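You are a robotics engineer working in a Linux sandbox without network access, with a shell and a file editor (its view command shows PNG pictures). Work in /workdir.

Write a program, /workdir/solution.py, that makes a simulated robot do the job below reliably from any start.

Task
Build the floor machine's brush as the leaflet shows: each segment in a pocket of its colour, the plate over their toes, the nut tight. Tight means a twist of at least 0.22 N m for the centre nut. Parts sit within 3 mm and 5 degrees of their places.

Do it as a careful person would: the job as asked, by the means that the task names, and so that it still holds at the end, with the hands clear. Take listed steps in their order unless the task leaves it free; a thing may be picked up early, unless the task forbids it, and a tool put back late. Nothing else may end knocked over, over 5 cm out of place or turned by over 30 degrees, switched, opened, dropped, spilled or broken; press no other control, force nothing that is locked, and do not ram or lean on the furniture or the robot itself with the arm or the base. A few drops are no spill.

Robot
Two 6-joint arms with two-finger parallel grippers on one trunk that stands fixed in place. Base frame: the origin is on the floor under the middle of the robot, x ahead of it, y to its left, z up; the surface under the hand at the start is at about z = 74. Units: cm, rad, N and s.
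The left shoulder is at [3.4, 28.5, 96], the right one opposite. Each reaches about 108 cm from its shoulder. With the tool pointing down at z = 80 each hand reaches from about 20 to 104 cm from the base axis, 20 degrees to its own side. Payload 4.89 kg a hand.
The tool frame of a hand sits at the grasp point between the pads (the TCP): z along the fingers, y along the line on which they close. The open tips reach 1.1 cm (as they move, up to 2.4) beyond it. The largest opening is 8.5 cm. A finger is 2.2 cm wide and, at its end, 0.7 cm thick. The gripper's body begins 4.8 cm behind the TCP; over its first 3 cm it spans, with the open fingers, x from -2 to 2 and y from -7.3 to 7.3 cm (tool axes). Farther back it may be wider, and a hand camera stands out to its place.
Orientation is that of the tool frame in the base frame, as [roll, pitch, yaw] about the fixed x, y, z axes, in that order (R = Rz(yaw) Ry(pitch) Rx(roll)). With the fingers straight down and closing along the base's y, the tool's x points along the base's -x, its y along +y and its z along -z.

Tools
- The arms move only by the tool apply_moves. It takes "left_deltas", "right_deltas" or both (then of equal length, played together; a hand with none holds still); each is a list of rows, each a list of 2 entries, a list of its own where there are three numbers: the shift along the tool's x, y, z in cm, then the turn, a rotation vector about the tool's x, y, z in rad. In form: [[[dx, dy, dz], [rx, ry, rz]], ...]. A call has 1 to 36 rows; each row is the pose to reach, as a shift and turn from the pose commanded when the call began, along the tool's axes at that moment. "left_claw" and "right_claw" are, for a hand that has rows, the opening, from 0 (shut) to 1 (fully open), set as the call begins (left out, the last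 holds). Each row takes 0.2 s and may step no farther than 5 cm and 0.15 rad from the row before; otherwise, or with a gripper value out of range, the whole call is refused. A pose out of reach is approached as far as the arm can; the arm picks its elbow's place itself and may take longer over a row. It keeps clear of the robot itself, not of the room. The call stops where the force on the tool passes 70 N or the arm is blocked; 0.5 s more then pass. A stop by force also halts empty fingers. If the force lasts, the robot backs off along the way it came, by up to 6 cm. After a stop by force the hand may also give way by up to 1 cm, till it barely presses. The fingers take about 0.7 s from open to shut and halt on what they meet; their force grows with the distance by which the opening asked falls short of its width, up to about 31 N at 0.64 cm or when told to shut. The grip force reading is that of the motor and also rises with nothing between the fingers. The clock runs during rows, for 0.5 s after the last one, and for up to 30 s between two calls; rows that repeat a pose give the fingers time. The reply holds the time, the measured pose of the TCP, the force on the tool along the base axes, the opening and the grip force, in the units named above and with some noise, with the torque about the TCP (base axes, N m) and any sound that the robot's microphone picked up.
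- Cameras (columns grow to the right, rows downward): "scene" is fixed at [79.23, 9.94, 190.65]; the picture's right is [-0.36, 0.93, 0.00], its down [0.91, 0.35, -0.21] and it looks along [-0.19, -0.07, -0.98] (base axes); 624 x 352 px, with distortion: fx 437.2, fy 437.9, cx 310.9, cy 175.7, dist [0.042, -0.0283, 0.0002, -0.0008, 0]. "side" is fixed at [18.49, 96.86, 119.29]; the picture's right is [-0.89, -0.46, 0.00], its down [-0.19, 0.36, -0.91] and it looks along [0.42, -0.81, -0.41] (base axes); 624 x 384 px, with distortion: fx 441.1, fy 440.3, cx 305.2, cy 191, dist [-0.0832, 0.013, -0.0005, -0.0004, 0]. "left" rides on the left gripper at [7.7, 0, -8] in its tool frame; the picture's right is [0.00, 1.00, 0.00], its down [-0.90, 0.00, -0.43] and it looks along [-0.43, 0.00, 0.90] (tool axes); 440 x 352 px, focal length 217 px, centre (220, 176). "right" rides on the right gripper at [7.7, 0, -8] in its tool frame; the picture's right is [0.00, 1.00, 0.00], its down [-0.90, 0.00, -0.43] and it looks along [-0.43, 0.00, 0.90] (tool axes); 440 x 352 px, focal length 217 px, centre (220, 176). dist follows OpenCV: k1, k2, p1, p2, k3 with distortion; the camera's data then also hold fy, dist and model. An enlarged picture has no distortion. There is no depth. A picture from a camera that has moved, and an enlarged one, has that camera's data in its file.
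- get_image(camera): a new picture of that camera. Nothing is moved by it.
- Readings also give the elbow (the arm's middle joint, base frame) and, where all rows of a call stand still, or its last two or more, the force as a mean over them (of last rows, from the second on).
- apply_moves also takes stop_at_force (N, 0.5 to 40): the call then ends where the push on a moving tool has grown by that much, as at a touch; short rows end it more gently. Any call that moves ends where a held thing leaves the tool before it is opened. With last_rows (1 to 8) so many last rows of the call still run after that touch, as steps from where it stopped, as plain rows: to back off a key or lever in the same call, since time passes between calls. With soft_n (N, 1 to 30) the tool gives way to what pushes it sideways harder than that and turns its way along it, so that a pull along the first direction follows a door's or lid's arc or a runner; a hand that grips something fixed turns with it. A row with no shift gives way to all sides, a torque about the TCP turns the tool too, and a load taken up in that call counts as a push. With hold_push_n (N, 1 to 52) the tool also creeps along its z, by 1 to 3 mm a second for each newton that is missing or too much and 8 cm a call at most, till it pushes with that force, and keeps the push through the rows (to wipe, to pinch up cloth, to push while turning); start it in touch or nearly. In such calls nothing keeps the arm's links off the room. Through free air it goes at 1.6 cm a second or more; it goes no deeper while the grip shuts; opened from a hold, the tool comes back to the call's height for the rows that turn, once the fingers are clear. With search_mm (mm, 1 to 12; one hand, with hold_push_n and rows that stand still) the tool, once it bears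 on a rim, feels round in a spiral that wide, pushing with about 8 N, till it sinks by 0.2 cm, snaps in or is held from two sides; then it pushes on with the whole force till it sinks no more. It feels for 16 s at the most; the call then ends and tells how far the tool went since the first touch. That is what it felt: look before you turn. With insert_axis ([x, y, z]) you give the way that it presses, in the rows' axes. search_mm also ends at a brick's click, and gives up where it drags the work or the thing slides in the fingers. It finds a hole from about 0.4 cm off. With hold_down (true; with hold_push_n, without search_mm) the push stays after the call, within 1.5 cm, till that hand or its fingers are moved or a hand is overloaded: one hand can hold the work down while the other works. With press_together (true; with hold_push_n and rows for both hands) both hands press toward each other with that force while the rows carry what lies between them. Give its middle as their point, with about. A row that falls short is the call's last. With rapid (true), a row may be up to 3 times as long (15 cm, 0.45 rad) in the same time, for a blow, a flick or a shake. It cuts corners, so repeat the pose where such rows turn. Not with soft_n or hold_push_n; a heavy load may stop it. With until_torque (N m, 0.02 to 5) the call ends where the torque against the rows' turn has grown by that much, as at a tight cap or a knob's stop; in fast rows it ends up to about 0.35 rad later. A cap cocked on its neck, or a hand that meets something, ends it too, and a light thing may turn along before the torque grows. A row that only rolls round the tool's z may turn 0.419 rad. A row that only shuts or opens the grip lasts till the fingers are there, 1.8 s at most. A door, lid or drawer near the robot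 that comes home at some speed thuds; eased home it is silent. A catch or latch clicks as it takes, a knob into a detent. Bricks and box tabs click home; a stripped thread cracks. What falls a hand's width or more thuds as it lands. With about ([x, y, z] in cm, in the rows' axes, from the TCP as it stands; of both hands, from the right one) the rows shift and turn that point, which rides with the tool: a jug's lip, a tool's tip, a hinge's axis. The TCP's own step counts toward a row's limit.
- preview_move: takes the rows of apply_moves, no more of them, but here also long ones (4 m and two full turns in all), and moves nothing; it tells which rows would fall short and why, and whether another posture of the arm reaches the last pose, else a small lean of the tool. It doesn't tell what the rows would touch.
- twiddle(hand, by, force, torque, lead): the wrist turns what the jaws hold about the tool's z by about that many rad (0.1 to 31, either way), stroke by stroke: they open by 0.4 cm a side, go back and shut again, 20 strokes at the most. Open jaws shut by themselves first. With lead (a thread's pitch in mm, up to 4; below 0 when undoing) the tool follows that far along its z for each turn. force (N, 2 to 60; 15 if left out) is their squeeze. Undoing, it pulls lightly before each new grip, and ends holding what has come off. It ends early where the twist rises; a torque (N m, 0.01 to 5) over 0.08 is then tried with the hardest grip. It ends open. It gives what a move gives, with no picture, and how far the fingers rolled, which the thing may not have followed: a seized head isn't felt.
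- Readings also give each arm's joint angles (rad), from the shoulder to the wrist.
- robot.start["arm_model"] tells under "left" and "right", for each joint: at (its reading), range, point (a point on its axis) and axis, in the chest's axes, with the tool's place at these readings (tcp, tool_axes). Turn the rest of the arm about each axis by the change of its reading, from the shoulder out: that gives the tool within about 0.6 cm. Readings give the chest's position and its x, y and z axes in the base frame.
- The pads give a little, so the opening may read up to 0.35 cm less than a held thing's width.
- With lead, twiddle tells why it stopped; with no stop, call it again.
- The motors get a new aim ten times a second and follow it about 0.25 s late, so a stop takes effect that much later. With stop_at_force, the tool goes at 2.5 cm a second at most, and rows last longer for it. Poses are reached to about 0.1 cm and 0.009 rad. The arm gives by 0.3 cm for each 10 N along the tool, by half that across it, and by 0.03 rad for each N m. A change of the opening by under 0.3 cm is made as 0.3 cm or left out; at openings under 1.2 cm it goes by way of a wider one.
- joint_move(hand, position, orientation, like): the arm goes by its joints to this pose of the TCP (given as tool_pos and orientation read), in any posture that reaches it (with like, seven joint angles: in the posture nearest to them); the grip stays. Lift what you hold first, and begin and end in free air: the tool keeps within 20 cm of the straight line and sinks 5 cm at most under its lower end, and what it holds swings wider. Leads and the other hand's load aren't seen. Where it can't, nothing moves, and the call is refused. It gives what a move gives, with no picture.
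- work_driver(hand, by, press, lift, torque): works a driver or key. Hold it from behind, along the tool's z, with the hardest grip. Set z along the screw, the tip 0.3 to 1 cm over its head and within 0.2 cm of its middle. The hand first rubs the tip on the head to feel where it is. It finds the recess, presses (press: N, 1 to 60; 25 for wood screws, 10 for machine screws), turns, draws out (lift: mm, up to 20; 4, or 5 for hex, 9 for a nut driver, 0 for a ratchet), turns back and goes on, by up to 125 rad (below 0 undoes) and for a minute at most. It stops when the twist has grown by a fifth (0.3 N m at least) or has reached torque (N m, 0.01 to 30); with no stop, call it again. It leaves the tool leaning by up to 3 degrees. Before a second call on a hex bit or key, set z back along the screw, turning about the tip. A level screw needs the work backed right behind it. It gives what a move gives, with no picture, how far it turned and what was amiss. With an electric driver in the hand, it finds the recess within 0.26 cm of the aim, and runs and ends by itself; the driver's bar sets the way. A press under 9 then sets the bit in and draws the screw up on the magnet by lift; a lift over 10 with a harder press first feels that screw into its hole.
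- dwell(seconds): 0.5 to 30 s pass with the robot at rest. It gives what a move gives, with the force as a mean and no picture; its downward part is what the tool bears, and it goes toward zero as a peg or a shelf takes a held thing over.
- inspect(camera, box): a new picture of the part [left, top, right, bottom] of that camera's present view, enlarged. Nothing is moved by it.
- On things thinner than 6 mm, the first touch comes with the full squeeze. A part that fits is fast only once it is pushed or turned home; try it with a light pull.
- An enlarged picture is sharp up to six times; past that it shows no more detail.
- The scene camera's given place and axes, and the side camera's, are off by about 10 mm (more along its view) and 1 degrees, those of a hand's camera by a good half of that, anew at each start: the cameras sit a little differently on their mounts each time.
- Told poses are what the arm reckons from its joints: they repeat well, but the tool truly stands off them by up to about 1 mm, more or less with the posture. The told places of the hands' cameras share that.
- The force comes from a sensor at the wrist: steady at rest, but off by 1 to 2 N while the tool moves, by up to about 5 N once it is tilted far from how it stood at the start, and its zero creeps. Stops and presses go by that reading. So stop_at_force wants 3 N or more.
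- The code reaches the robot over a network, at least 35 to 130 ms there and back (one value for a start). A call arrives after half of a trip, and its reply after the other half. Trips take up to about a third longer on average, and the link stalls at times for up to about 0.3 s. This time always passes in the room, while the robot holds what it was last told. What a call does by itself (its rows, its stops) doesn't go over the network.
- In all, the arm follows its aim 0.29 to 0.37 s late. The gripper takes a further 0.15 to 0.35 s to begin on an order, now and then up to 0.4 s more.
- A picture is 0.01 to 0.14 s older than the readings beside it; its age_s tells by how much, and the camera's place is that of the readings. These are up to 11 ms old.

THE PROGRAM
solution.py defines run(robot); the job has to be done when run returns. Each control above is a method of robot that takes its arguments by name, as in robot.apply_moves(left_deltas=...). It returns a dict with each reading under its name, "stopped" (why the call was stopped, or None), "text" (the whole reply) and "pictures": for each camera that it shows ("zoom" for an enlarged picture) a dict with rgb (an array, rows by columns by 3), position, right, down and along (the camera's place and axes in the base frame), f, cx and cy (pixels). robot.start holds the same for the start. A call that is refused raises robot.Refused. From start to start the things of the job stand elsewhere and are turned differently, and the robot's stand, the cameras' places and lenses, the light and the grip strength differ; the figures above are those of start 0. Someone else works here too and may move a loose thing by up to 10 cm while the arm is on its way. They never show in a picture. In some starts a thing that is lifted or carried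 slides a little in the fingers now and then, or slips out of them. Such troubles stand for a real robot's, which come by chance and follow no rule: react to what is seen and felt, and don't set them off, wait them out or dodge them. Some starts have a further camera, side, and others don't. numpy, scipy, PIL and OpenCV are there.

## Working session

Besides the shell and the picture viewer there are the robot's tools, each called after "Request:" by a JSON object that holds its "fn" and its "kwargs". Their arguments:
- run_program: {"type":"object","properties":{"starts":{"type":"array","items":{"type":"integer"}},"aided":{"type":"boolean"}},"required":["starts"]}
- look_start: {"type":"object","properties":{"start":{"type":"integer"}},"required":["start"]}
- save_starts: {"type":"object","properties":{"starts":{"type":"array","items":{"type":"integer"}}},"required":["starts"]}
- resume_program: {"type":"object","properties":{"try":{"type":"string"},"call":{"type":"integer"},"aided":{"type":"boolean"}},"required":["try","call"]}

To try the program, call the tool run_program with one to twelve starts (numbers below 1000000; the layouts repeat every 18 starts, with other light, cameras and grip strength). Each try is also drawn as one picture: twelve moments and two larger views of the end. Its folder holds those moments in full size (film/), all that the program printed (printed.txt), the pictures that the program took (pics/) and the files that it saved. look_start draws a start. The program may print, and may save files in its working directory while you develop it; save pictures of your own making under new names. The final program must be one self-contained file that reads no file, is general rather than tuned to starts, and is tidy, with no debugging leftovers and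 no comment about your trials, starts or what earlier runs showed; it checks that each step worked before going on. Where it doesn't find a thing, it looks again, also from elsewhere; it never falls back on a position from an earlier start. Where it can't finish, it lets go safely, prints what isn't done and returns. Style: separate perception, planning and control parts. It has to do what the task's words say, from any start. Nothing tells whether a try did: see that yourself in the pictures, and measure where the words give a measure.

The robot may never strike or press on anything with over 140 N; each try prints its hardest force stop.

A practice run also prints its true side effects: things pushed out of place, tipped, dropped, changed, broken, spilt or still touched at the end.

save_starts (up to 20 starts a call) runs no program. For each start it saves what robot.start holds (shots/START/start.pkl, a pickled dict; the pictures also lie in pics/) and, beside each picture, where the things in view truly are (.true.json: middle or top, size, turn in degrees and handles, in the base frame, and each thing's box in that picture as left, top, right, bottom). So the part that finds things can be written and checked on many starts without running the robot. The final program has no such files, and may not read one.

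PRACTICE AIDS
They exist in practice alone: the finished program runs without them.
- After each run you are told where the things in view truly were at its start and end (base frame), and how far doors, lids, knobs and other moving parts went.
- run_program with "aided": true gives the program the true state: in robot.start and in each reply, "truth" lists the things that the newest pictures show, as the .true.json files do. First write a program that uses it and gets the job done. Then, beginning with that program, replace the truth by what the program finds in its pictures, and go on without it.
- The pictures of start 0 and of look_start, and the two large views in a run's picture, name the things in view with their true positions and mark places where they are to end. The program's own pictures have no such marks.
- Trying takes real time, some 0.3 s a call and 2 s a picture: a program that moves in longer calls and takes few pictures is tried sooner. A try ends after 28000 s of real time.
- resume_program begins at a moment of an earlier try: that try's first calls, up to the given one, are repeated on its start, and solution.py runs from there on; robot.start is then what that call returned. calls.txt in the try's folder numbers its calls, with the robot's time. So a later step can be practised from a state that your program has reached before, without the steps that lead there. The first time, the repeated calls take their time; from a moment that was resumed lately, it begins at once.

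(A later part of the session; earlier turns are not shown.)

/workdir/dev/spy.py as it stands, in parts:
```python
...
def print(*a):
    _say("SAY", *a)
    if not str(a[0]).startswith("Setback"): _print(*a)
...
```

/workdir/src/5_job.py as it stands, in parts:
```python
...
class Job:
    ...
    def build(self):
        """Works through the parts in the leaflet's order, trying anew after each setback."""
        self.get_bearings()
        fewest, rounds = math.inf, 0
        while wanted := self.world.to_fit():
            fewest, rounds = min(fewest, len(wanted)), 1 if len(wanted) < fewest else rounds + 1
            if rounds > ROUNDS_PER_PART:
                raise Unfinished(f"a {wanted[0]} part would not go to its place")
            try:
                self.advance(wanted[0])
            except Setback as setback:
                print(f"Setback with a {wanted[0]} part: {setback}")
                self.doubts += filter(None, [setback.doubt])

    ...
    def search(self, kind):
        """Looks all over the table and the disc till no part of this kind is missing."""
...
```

Request:
{"fn": "run_program", "kwargs": {"starts": [65,66,67,68,69,70,71,72], "aided": true}}

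```text
start 65: the program ran to its end; ended at 1408 s after 525 calls; force stops 0; side effects: none; picture: runs/038_start65/film.png
truly, at the start (base frame, cm): brush disc middle [64.7, -22.5, 76.5], turned -92.0 degrees; brush segment middle [66.8, 0.1, 76.5], turned 135.0 degrees; brush segment middle [62.8, 20.9, 76.5], turned 64.0 degrees; brush segment middle [63.8, -60.3, 76.5], turned 40.0 degrees; brush segment middle [71.3, 40.7, 76.5], turned 19.0 degrees; brush segment middle [78.0, -44.8, 76.5], turned -43.0 degrees; brush segment middle [66.3, -51.9, 76.5], turned -8.0 degrees; brush segment middle [70.1, 26.7, 76.5], turned -94.0 degrees; brush segment middle [66.2, -42.9, 76.5], turned -25.0 degrees; clamp plate middle [80.7, 19.7, 74.8], turned 147.0 degrees; centre nut middle [51.1, -48.4, 74.8], turned 172.0 degrees
truly, at the end (base frame, cm): brush disc middle [65.0, -22.0, 76.5], turned -92.0 degrees; brush segment middle [64.7, -30.5, 78.0], turned -92.0 degrees; brush segment middle [59.2, -15.8, 78.0], turned 133.0 degrees; brush segment middle [56.6, -21.8, 78.0], turned 178.0 degrees; brush segment middle [58.9, -27.8, 77.9], turned -138.0 degrees; brush segment middle [65.3, -13.6, 78.0], turned 88.0 degrees; brush segment middle [70.8, -28.2, 78.0], turned -47.0 degrees; brush segment middle [73.5, -22.3, 78.0], turned -2.0 degrees; brush segment middle [71.2, -16.3, 78.0], turned 43.0 degrees; clamp plate middle [65.0, -22.1, 77.0], turned 149.0 degrees; centre nut middle [65.0, -22.0, 78.6], turned 79.0 degrees
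truly, parts that move: light switch rocker turns from -7 (shut) to 7 (open) degrees: 7 at the start, 7 to 7 on the way, 7 at the end
The brush is built.
calls 525 robot 1408s real 781s

start 66: the program ran to its end; ended at 1206 s after 441 calls; force stops 0; side effects: none; picture: runs/038_start66/film.png
truly, at the start (base frame, cm): brush disc middle [61.0, 2.9, 76.5], turned -118.0 degrees; brush segment middle [65.8, 28.2, 76.5], turned 18.0 degrees; brush segment middle [66.2, 38.6, 76.5], turned 141.0 degrees; brush segment middle [43.0, -29.9, 76.5], turned -127.0 degrees; brush segment middle [49.1, 32.8, 76.5], turned -83.0 degrees; brush segment middle [78.1, -27.9, 76.5], turned 164.0 degrees; brush segment middle [56.6, -33.8, 76.5], turned -119.0 degrees; brush segment middle [73.0, 47.6, 76.5], turned 179.0 degrees; brush segment middle [66.2, -42.5, 76.5], turned 120.0 degrees; clamp plate middle [81.7, 36.3, 74.8], turned 133.0 degrees; centre nut middle [88.4, -25.3, 74.8], turned 27.0 degrees; brush leaflet middle [91.4, 4.6, 87.3], turned -91.0 degrees
truly, at the end (base frame, cm): brush disc middle [61.2, 3.0, 76.5], turned -118.0 degrees; brush segment middle [68.8, -1.0, 78.0], turned -28.0 degrees; brush segment middle [69.4, 5.5, 78.0], turned 17.0 degrees; brush segment middle [57.3, -4.5, 78.0], turned -118.0 degrees; brush segment middle [58.8, 11.1, 78.0], turned 107.0 degrees; brush segment middle [65.3, 10.5, 78.0], turned 62.0 degrees; brush segment middle [53.2, 0.5, 78.0], turned -163.0 degrees; brush segment middle [53.8, 6.9, 78.0], turned 152.0 degrees; brush segment middle [63.8, -5.1, 78.0], turned -73.0 degrees; clamp plate middle [61.3, 2.9, 77.0], turned 133.0 degrees; centre nut middle [61.2, 3.0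, 78.6], turned 92.0 degrees
truly, parts that move: light switch rocker turns from -7 (shut) to 7 (open) degrees: 7 at the start, 7 to 7 on the way, 7 at the end
The brush is built.
calls 441 robot 1206s real 671s

start 67: the program ran to its end; ended at 1049 s after 384 calls; force stops 0; side effects: none; picture: runs/038_start67/film.png
truly, at the start (base frame, cm): brush disc middle [63.2, -1.6, 76.5], turned -177.0 degrees; brush segment middle [71.0, 23.3, 76.5], turned 169.0 degrees; brush segment middle [69.6, 50.7, 76.5], turned -56.0 degrees; brush segment middle [57.8, -43.0, 76.5], turned -89.0 degrees; brush segment middle [47.7, 21.2, 76.5], turned -92.0 degrees; brush segment middle [68.0, -24.3, 76.5], turned 115.0 degrees; brush segment middle [94.3, -35.6, 76.5], turned -69.0 degrees; brush segment middle [82.9, 42.6, 76.5], turned -15.0 degrees; brush segment middle [84.5, -34.4, 76.5], turned 132.0 degrees; clamp plate middle [83.5, 26.0, 74.8], turned -90.0 degrees; centre nut middle [88.2, -24.6, 74.8], turned 50.0 degrees; brush leaflet middle [98.4, 1.0, 87.3], turned -90.0 degrees
truly, at the end (base frame, cm): brush disc middle [63.3, -1.7, 76.5], turned -177.0 degrees; brush segment middle [63.8, -10.2, 78.0], turned -87.0 degrees; brush segment middle [69.0, 4.6, 78.0], turned 48.0 degrees; brush segment middle [71.8, -1.3, 78.0], turned 3.0 degrees; brush segment middle [57.6, -8.1, 78.0], turned -132.0 degrees; brush segment middle [62.9, 6.8, 78.0], turned 93.0 degrees; brush segment middle [69.7, -7.4, 78.0], turned -42.0 degrees; brush segment middle [54.9, -2.2, 78.0], turned -177.0 degrees; brush segment middle [57.0, 4.0, 78.0], turned 138.0 degrees; clamp plate middle [63.3, -1.7, 77.0], turned -90.0 degrees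; centre nut middle [63.3, -1.7, 78.6], turned 1.0 degrees
The brush is built.
calls 384 robot 1049s real 599s

start 68: the program ran to its end; ended at 1043 s after 386 calls; force stops 0; side effects: none; picture: runs/038_start68/film.png
truly, at the start (base frame, cm): brush disc middle [61.5, 3.7, 76.5], turned 84.0 degrees; brush segment middle [68.9, 22.9, 76.5], turned -4.0 degrees; brush segment middle [87.8, 39.0, 76.5], turned -132.0 degrees; brush segment middle [64.8, -19.9, 76.5], turned -96.0 degrees; brush segment middle [58.3, 31.4, 76.5], turned 0.0 degrees; brush segment middle [46.8, -32.1, 76.5], turned 62.0 degrees; brush segment middle [74.8, -39.4, 76.5], turned 104.0 degrees; brush segment middle [68.1, 47.3, 76.5], turned 77.0 degrees; brush segment middle [79.0, -23.6, 76.5], turned 38.0 degrees; clamp plate middle [83.5, 26.0, 74.8], turned -90.0 degrees; centre nut middle [82.3, -39.8, 74.8], turned -110.0 degrees; brush leaflet middle [98.4, 1.0, 87.3], turned -90.0 degrees
truly, at the end (base frame, cm): brush disc middle [61.4, 3.7, 76.5], turned 84.0 degrees; brush segment middle [69.9, 2.8, 78.0], turned -6.0 degrees; brush segment middle [56.1, 10.3, 78.0], turned 129.0 degrees; brush segment middle [62.3, 12.1, 78.0], turned 84.0 degrees; brush segment middle [54.8, -1.7, 78.0], turned -141.0 degrees; brush segment middle [60.6, -4.8, 78.0], turned -96.0 degrees; brush segment middle [68.0, 9.0, 78.0], turned 39.0 degrees; brush segment middle [52.9, 4.5, 78.0], turned 174.0 degrees; brush segment middle [66.8, -2.9, 78.0], turned -51.0 degrees; clamp plate middle [61.4, 3.6, 77.0], turned -92.0 degrees; centre nut middle [61.4, 3.7, 78.6], turned 158.0 degrees
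The brush is built.
calls 386 robot 1043s real 576s

start 69: the program ran to its end; ended at 982 s after 345 calls; force stops 0; side effects: none; picture: runs/038_start69/film.png
truly, at the start (base frame, cm): brush disc middle [47.7, -2.3, 76.5], turned -3.0 degrees; brush segment middle [71.5, 36.9, 76.5], turned 9.0 degrees; brush segment middle [50.2, 37.6, 76.5], turned -171.0 degrees; brush segment middle [58.7, -31.9, 76.5], turned 6.0 degrees; brush segment middle [50.3, 21.5, 76.5], turned -140.0 degrees; brush segment middle [48.1, -29.0, 76.5], turned 124.0 degrees; brush segment middle [69.6, -44.0, 76.5], turned 37.0 degrees; brush segment middle [61.1, 44.9, 76.5], turned -8.0 degrees; brush segment middle [84.1, -28.8, 76.5], turned 45.0 degrees; clamp plate middle [71.9, 24.6, 74.8], turned -89.0 degrees; centre nut middle [71.5, -13.6, 74.8], turned -142.0 degrees; brush leaflet middle [88.4, 1.0, 87.3], turned -90.0 degrees
truly, at the end (base frame, cm): brush disc middle [47.6, -2.3, 76.5], turned -3.0 degrees; brush segment middle [56.2, -2.7, 78.0], turned -3.0 degrees; brush segment middle [42.0, 4.0, 78.0], turned 132.0 degrees; brush segment middle [47.1, -10.8, 78.0], turned -93.0 degrees; brush segment middle [41.3, -8.0, 78.0], turned -138.0 degrees; brush segment middle [39.1, -1.8, 78.0], turned 177.0 degrees; brush segment middle [54.0, 3.4, 78.0], turned 42.0 degrees; brush segment middle [48.1, 6.1, 78.0], turned 87.0 degrees; brush segment middle [53.3, -8.7, 78.0], turned -48.0 degrees; clamp plate middle [47.7, -2.3, 77.0], turned -85.0 degrees; centre nut middle [47.6, -2.3, 78.6], turned 159.0 degrees
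The brush is built.
calls 345 robot 982s real 542s

start 70: the program ran to its end; ended at 1020 s after 352 calls; force stops 0; side effects: none; picture: runs/038_start70/film.png
truly, at the start (base frame, cm): brush disc middle [61.7, -12.2, 76.5], turned -67.0 degrees; brush segment middle [79.3, 41.9, 76.5], turned 179.0 degrees; brush segment middle [56.2, 46.8, 76.5], turned -170.0 degrees; brush segment middle [71.2, -35.7, 76.5], turned -177.0 degrees; brush segment middle [74.8, 34.2, 76.5], turned 163.0 degrees; brush segment middle [80.3, -49.1, 76.5], turned 28.0 degrees; brush segment middle [68.1, -59.1, 76.5], turned -138.0 degrees; brush segment middle [73.8, 20.8, 76.5], turned -165.0 degrees; brush segment middle [83.0, -38.4, 76.5], turned 34.0 degrees; clamp plate middle [90.2, 28.8, 74.8], turned -103.0 degrees; centre nut middle [57.3, -44.6, 74.8], turned 163.0 degrees
truly, at the end (base frame, cm): brush disc middle [62.1, -11.9, 76.5], turned -67.0 degrees; brush segment middle [70.0, -8.6, 78.0], turned 22.0 degrees; brush segment middle [58.9, -19.7, 78.0], turned -112.0 degrees; brush segment middle [54.3, -15.2, 78.0], turned -157.0 degrees; brush segment middle [65.3, -4.0, 78.0], turned 68.0 degrees; brush segment middle [65.3, -19.7, 78.0], turned -67.0 degrees; brush segment middle [69.9, -15.1, 78.0], turned -23.0 degrees; brush segment middle [58.9, -4.1, 78.0], turned 113.0 degrees; brush segment middle [54.3, -8.7, 78.0], turned 158.0 degrees; clamp plate middle [62.1, -11.9, 77.0], turned -125.0 degrees; centre nut middle [62.1, -11.9, 78.6], turned 132.0 degrees
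truly, parts that move: light switch rocker turns from -7 (shut) to 7 (open) degrees: 7 at the start, 7 to 7 on the way, 7 at the end
The brush is built.
calls 352 robot 1020s real 602s

start 71: the program ran to its end; ended at 1236 s after 465 calls; force stops 0; side effects: none; picture: runs/038_start71/film.png
truly, at the start (base frame, cm): brush disc middle [57.9, -2.6, 76.5], turned 94.0 degrees; brush segment middle [70.7, 40.8, 76.5], turned -176.0 degrees; brush segment middle [82.5, 42.1, 76.5], turned -99.0 degrees; brush segment middle [59.6, -25.9, 76.5], turned 74.0 degrees; brush segment middle [80.4, 9.9, 76.5], turned 126.0 degrees; brush segment middle [81.3, -44.1, 76.5], turned -125.0 degrees; brush segment middle [73.3, -44.6, 76.5], turned 77.0 degrees; brush segment middle [54.6, 27.9, 76.5], turned 139.0 degrees; brush segment middle [64.9, -41.1, 76.5], turned -40.0 degrees; clamp plate middle [82.5, 23.4, 74.8], turned -89.0 degrees; centre nut middle [79.5, -17.5, 74.8], turned -21.0 degrees
truly, at the end (base frame, cm): brush disc middle [57.8, -3.0, 76.5], turned 91.0 degrees; brush segment middle [57.6, 5.5, 78.0], turned 91.0 degrees; brush segment middle [51.9, -9.2, 78.0], turned -134.0 degrees; brush segment middle [58.0, -11.5, 78.0], turned -88.0 degrees; brush segment middle [63.6, 3.1, 78.0], turned 46.0 degrees; brush segment middle [49.3, -3.2, 78.0], turned -179.0 degrees; brush segment middle [51.6, 2.9, 78.0], turned 136.0 degrees; brush segment middle [66.3, -2.8, 78.0], turned 1.0 degrees; brush segment middle [63.9, -8.9, 78.0], turned -43.0 degrees; clamp plate middle [57.8, -3.1, 77.0], turned -77.0 degrees; centre nut middle [57.8, -3.0, 78.6], turned -43.0 degrees
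The brush is built.
calls 465 robot 1236s real 663s

start 72: the program ran to its end; ended at 1493 s after 591 calls; force stops 0; side effects: none; picture: runs/038_start72/film.png
truly, at the start (base frame, cm): brush disc middle [54.9, 7.7, 76.5], turned 3.0 degrees; brush segment middle [75.4, 47.9, 76.5], turned -81.0 degrees; brush segment middle [70.4, 38.9, 76.5], turned 3.0 degrees; brush segment middle [48.3, -31.0, 76.5], turned 60.0 degrees; brush segment middle [73.7, 29.5, 76.5], turned -105.0 degrees; brush segment middle [50.8, -11.4, 76.5], turned -169.0 degrees; brush segment middle [67.8, -43.0, 76.5], turned 119.0 degrees; brush segment middle [56.6, 30.9, 76.5], turned -31.0 degrees; brush segment middle [76.7, -30.8, 76.5], turned -113.0 degrees; clamp plate middle [58.8, 53.2, 74.8], turned 55.0 degrees; centre nut middle [66.2, -16.7, 74.8], turned -38.0 degrees; brush leaflet middle [86.1, -2.6, 87.3], turned -86.0 degrees
truly, at the end (base frame, cm): brush disc middle [54.8, 7.7, 76.5], turned 3.0 degrees; brush segment middle [63.3, 8.2, 78.0], turned 3.0 degrees; brush segment middle [60.5, 14.1, 78.0], turned 48.0 degrees; brush segment middle [46.4, 7.2, 78.0], turned -177.0 degrees; brush segment middle [49.2, 1.3, 78.0], turned -132.0 degrees; brush segment middle [55.4, -0.8, 78.0], turned -87.0 degrees; brush segment middle [48.5, 13.4, 78.0], turned 139.0 degrees; brush segment middle [54.4, 16.2, 78.0], turned 93.0 degrees; brush segment middle [61.2, 2.1, 78.0], turned -42.0 degrees; clamp plate middle [54.9, 7.7, 77.0], turned 16.0 degrees; centre nut middle [54.8, 7.7, 78.6], turned -61.0 degrees
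truly, parts that move: light switch rocker turns from -7 (shut) to 7 (open) degrees: 7 at the start, 7 to 7 on the way, 7 at the end
The brush is built.
calls 591 robot 1493s real 749s
```

```bash
cd /workdir && cat runs/038_*/trace.txt | grep -E "SAY|DEVDROP" | sed -E 's/^\[[^]]*\] //; s/Setback with a (red|blue) part/seg/; s/Setback with a //; s/DEVDROP (\w+).*/DEVDROP \1/' | sort | uniq -c | sort -rn; cat > dev/t_loc.py <<'E'
import re,glob,sys,math
for f in sorted(glob.glob(f'/workdir/runs/{sys.argv[1]}_*/trace.txt')):
    for l in open(f):
        m=re.search(r"LOCATED \('(\w+)', '\(([-\d.]+),([-\d.]+),([-\d.]+),y(-?\d+),t(\d+)\)', ([\d.]+), \(\[([-\d.]+), ([-\d.]+), ([-\d.]+)\], ([-\d.]+), (\d+)",l)
        if m:
            k=m[1]; v=list(map(float,m.groups()[1:])); d=math.dist(v[:3],v[6:9]); dt=abs(v[4]-v[10])
            if d>0.45 or dt>10 or v[5]<0.95: print(f.split('/')[3],l.strip()[:130])
        elif 'LOCATED None' in l: print(f.split('/')[3],l.strip())
E
python dev/t_loc.py 038; cat runs/038_*/trace.txt | grep -c LOCATED; cat runs/038_*/trace.txt | grep FELT | awk '{printf "%s%s ", substr($4,1,1), $5}'
```

```text
     37 SAY seg: it slipped out of the fingers
     16 DEVDROP red
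     16 DEVDROP blue
      8 SAY seg: it has slid in the fingers
      8 SAY plate part: it slipped out of the fingers
      8 SAY The brush is built.
      5 DEVDROP plate
      2 SAY seg: it is not where it was
      1 SAY nut part: it slipped out of the fingers
      1 DEVDROP nut
038_start65 [117 259s] LOCATED None
038_start67 [229 506s] LOCATED ('blue', '(68.98,4.50,78.19,y48,t4)', 0.93, ([69.1, 4.6, 77.9], 48.0, 0))
038_start68 [193 415s] LOCATED ('blue', '(56.81,9.56,78.38,y130,t5)', 0.9, ([56.7, 9.6, 78.3], 129.0, 5))
038_start68 [246 543s] LOCATED ('blue', '(67.92,8.94,78.41,y40,t6)', 0.97, ([68.0, 9.0, 77.9], 39.0, 0))
038_start69 [93 199s] LOCATED ('red', '(56.11,-2.55,78.27,y-2,t5)', 1.04, ([56.2, -2.8, 77.9], -3.0, 0))
038_start69 [107 240s] LOCATED None
038_start69 [169 381s] LOCATED ('blue', '(53.10,-8.80,78.29,y-48,t12)', 0.85, ([53.1, -8.9, 78.3], -49.0, 16))
038_start70 [181 408s] LOCATED ('blue', '(58.93,-19.84,78.28,y-112,t6)', 0.9, ([58.8, -20.0, 77.9], -112.0, 0))
038_start70 [225 523s] LOCATED None
038_start72 [143 311s] LOCATED None
038_start72 [208 450s] LOCATED ('red', '(61.72,29.47,76.87,y-120,t7)', 1.04, ([62.0, 29.4, 76.5], -120.0, 0))
75
r-0.03 r-0.01 p0.06 n-0.05 r0.03 b0.03 p0.05 n-0.01 r-0.04 b-0.05 p-0.02 n-0.01 r0.05 b0.03 p0.09 n-0.07 r-0.01 r-0.03 b0.53 p0.03 n-0.04 r-0.06 b-0.03 b0.97 p0.0 n-0.06 r0.32 p0.02 n-0.01 r0.02 p0.07 n-0.03 
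```

```bash
cd /workdir && cat dev/make.sh && dev/make.sh final && wc -l solution.py && awk 'length>120' solution.py | head && grep -n -i -E "spy|truth|pickle|open\(|debug|trial|start [0-9]" solution.py | head -20; md5sum solution.py
```

```text
#!/bin/bash
cd /workdir; cat src/[0-9]_*.py > solution.py
if [ "$1" != final ]; then cat dev/spy.py >> solution.py; if [ -n "$1" ]; then echo "_DROPS = $1" >> solution.py; fi; fi
python -c "import ast;ast.parse(open('solution.py').read())"; python -m pyflakes solution.py 2>/dev/null; wc -l solution.py
2060 solution.py
2060 solution.py
6549e040945bcf81b0034ff6b2cc2933  solution.py
```

```bash
cd /workdir && ls; ls src dev; ls runs | tail -20
```

```text
dev
pics
runs
shots
solution.py
src
src_031
src_v1
src_v2
start0
view
dev:
awkward.py
cal0.pkl
cal0.py
calls.py
col.py
draw.py
e1.py
e2.py
e3.py
e4.py
e5.py
e6.py
e7.py
explib.py
geo0.py
geo1.py
geo2.py
layouts.pkl
load.py
make.sh
mont.py
nutpaths.py
pics.py
shallow.py
solution_022_clean.py
solution_final.py
spy.py
sub.py
t3.py
t_9018.py
t_9018b.py
t_detect.py
t_end.py
t_fallen.py
t_fine.py
t_fine2.py
t_hold.py
t_kin.py
t_last.py
t_lifts.py
t_list.py
t_loc.py
t_maps.py
t_miss.py
t_miss2.py
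t_moved.py
t_nut.py
t_off.py
t_off2.py
t_off3.py
t_plan.py
t_pocket.py
t_rescue.py
t_seated.py
t_seen.py
t_slide.py
t_survey.py
t_upside.py
t_wedge.py
topple.py
tr.sh
wedge.py

src:
0_head.py
1_shapes.py
2_perception.py
3_planning.py
4_control.py
5_job.py
031_start9021
031_start9022
031_start9023
032_start9019
033_start9018
033_start9019
034_start9018
035_start9018
036_start9018
037_start63
037_start64
037_start9019
038_start65
038_start66
038_start67
038_start68
038_start69
038_start70
038_start71
038_start72
```

```bash
cd /workdir && cat src/0_head.py src/1_shapes.py
```

```text
"""Builds the floor machine's brush in the leaflet's order: red segments, blue segments, plate, nut.

Lengths are in cm, angles in rad, forces in N; poses are 4 x 4 matrices in the base frame.
The file has five parts: the things' shapes, perception, planning, control and the job itself.
"""

import copy
import functools
import itertools
import math
from dataclasses import dataclass, field, replace

import cv2
import numpy as np
from scipy.optimize import least_squares
from scipy.spatial.transform import Rotation

UP = np.array([0.0, 0.0, 1.0])


def make_pose(position=(0, 0, 0), turn=(0, 0, 0)):
    """The pose with this position and this rotation vector."""
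    pose = np.eye(4)
    pose[:3, :3] = Rotation.from_rotvec(turn).as_matrix()
    pose[:3, 3] = position
    return pose


def level_pose(x, y, z, yaw=0.0):
    return make_pose((x, y, z), (0, 0, yaw))


def shifted(pose, shift):
    """The pose moved along the base's axes."""
    return make_pose(shift) @ pose


def transform(pose, points):
    return np.asarray(points, float) @ pose[:3, :3].T + pose[:3, 3]


def relative(frame, pose):
    return np.linalg.solve(frame, pose)


def turn_of(pose):
    return Rotation.from_matrix(pose[:3, :3]).as_rotvec()


def yaw_of(pose):
    return math.atan2(pose[1, 0], pose[0, 0])


def wrap(angle, period=2 * math.pi):
    return (angle + period / 2) % period - period / 2


def spacing(a, b):
    """The level distance between two poses."""
    return float(np.linalg.norm(a[:2, 3] - b[:2, 3]))


def angle_between(a, b):
    return float(np.linalg.norm(turn_of(relative(a, b))))


def unit(vector):
    return vector / np.linalg.norm(vector)


# ======================================================================================
# The things' shapes
# ======================================================================================
# Disc: origin in the middle of its upper face, x through a red pocket.
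# Segment: origin under its middle, x from toe to heel. Plate and nut: origin under the hole.
# Leaflet: origin in the middle of its lower edge, x toward its stand.

NOMINAL_TABLE = 74.0
COLOURS = ("red", "blue")
KINDS = (*COLOURS, "plate", "nut")
POCKETS = range(8)
DISC_RADIUS, DISC_THICKNESS = 14.03, 1.4
MARK_RADIUS, SEAT_RADIUS, POCKET_HALF_WIDTH = 9.5, 8.5, 1.9
WALL_HEIGHT, TOE_HEIGHT, STUD_HEIGHT, STUD_RADIUS = 0.8, 0.8, 3.7, 0.4
SEGMENT_HEIGHT, BLOCK_MIDDLE = 5.1, 0.6
PLATE_RADIUS, PLATE_HEIGHT, BOSS_RADIUS, HOLE_RADIUS = 5.0, 1.6, 1.6, 0.43
NUT_RADIUS, NUT_HEIGHT, COLLAR_HEIGHT, BRASS_RADIUS = 1.8, 1.6, 0.3, 0.6
THREAD_PITCH_MM = 1.25
FULL_OPENING = 8.53
LEAFLET_HALF_WIDTH, LEAFLET_HEIGHT, LEAFLET_SLANT, LEAFLET_DEPTH = 21.0, 26.5, 13.4, 19.3


@dataclass
class Shape:
    """A convex piece of a thing: its corners, what shows on either side of its outline, and
    how exactly that outline follows them. A flat piece shows only from the side that it is `facing`:
    1 for the thing's upper side, -1 for its underside."""

    name: str
    corners: np.ndarray
    inside: str = None
    outside: str = None
    sigma: float = 0.02
    facing: int = 0


def box(x0, x1, half_width, z0, z1):
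    return np.array(list(itertools.product((x0, x1), (-half_width, half_width), (z0, z1))), float)


def cylinder(radius, *heights, sides=72):
    angles = np.arange(sides) * 2 * math.pi / sides
    return np.array([(radius * math.cos(a), radius * math.sin(a), z) for z in heights for a in angles])


def placed(shapes, pose):
    return [replace(shape, corners=transform(pose, shape.corners)) for shape in shapes]


def segment_shapes(colour):
    return [
        Shape("block", box(-3.3, 4.48, 1.48, 0.03, 1.55), colour),
        Shape("toe", box(-4.48, -3.3, 0.98, 0.03, 0.75), colour),
        Shape("bristles", box(-2.9, 4.1, 1.1, 1.55, 4.9), colour, sigma=0.15),
    ]


def pocket_colour(pocket):
    return COLOURS[pocket % 2]


def seat(pocket):
    """A seated segment's pose on the disc."""
    return level_pose(0, 0, 0, pocket * math.pi / 4) @ make_pose((SEAT_RADIUS, 0, 0))


def mark_shape(pocket):
    corners = box(MARK_RADIUS - 2.5, MARK_RADIUS + 2.5, 0.6, 0, 0)[::2]
    turned = transform(level_pose(0, 0, 0, pocket * math.pi / 4), corners)
    return Shape(f"mark {pocket}", turned, pocket_colour(pocket), "grey")


def disc_shapes(filled=()):
    """The disc with segments in the pockets named."""
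    shapes = [Shape("rim", cylinder(DISC_RADIUS, -DISC_THICKNESS, 0.0), "grey", "table", 0.08)]
    for pocket in POCKETS:
        if pocket in filled:
            shapes += [replace(shape, name=f"{shape.name} {pocket}", sigma=max(shape.sigma, 0.1))
                       for shape in placed(segment_shapes(pocket_colour(pocket)), seat(pocket))]
        else:
            shapes.append(mark_shape(pocket))
    return shapes


PLATE_RIM = Shape("rim", cylinder(PLATE_RADIUS, 0.0, 0.3), "grey", "table", 0.1)
PLATE_HOLE = Shape("hole", cylinder(HOLE_RADIUS, PLATE_HEIGHT, sides=24), "bore")
NUT_BODY = Shape("body", cylinder(NUT_RADIUS, COLLAR_HEIGHT, NUT_HEIGHT, sides=32), "grey", "table", 0.12)
NUT_RINGS = [Shape("ring", cylinder(BRASS_RADIUS, height, sides=24), "brass", facing=facing)
             for height, facing in ((NUT_HEIGHT, 1), (0.0, -1))]
LEAFLET_BOARD = Shape("board", np.array([(u * LEAFLET_SLANT, v * LEAFLET_HALF_WIDTH, u * LEAFLET_HEIGHT)
                                         for u in (0, 1) for v in (-1, 1)]), "grey", "table", 0.2)
LEAFLET_BULK = Shape("bulk", np.vstack([LEAFLET_BOARD.corners, box(0, LEAFLET_DEPTH, LEAFLET_HALF_WIDTH, 0, 0)]))


def tip_reach(opening):
    """How far the fingertips reach beyond the TCP at this opening."""
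    return 2.43 - 1.36 * (opening / FULL_OPENING) ** 2.6


def hand_shapes(opening):
    """What the hand's camera sees of the gripper, in the tool's frame."""
    tip = tip_reach(opening)
    pad = box(-1.15, 1.15, 0.45, tip - 3.83, tip + 0.02) + (0, opening / 2 + 0.4, 0)
    back = box(-0.9, 0.9, 0.5, tip - 3.83, tip - 0.9) + (0, opening / 2 + 0.8, 0)
    linkage = np.vstack([box(-1.35, 1.35, 1.15, tip - 3.93, tip - 3.93) + (0, opening / 2 + 0.75, 0),
                         box(-1.9, 1.9, 2.4, -5.5, -5.5) + (0, opening / 4 + 3, 0)])
    return [Shape("body", box(-2, 2, 4, -7, -5.5))] + [
        Shape("finger", corners * (1, side, 1)) for corners in (pad, back, linkage) for side in (-1, 1)]


def shapes_of(kind):
    return {"plate": [PLATE_RIM], "nut": [NUT_BODY, *NUT_RINGS]}.get(kind) or segment_shapes(kind)


def middle_of(kind):
    """The middle of a part's bulk, in its own frame."""
    middles = {"plate": (0, 0, 0.15), "nut": (0, 0, NUT_HEIGHT / 2)}
    return np.array(middles.get(kind, (BLOCK_MIDDLE, 0, SEGMENT_HEIGHT / 2)))


@dataclass(eq=False)
class Part:
    """A loose part: its kind ("red", "blue", "plate" or "nut"), where it lies, and how well it was seen.

    It is `surveyed` if several pictures gave its pose, and `fallen` unless it stands upright on the table.
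    """

    kind: str
    pose: np.ndarray
    rating: float = math.inf
    surveyed: bool = False
    fallen: bool = False

    @property
    def is_segment(self):
        return self.kind in COLOURS

    @property
    def middle(self):
        return transform(self.pose, middle_of(self.kind))

    @property
    def shapes(self):
        return placed(shapes_of(self.kind), self.pose)
```

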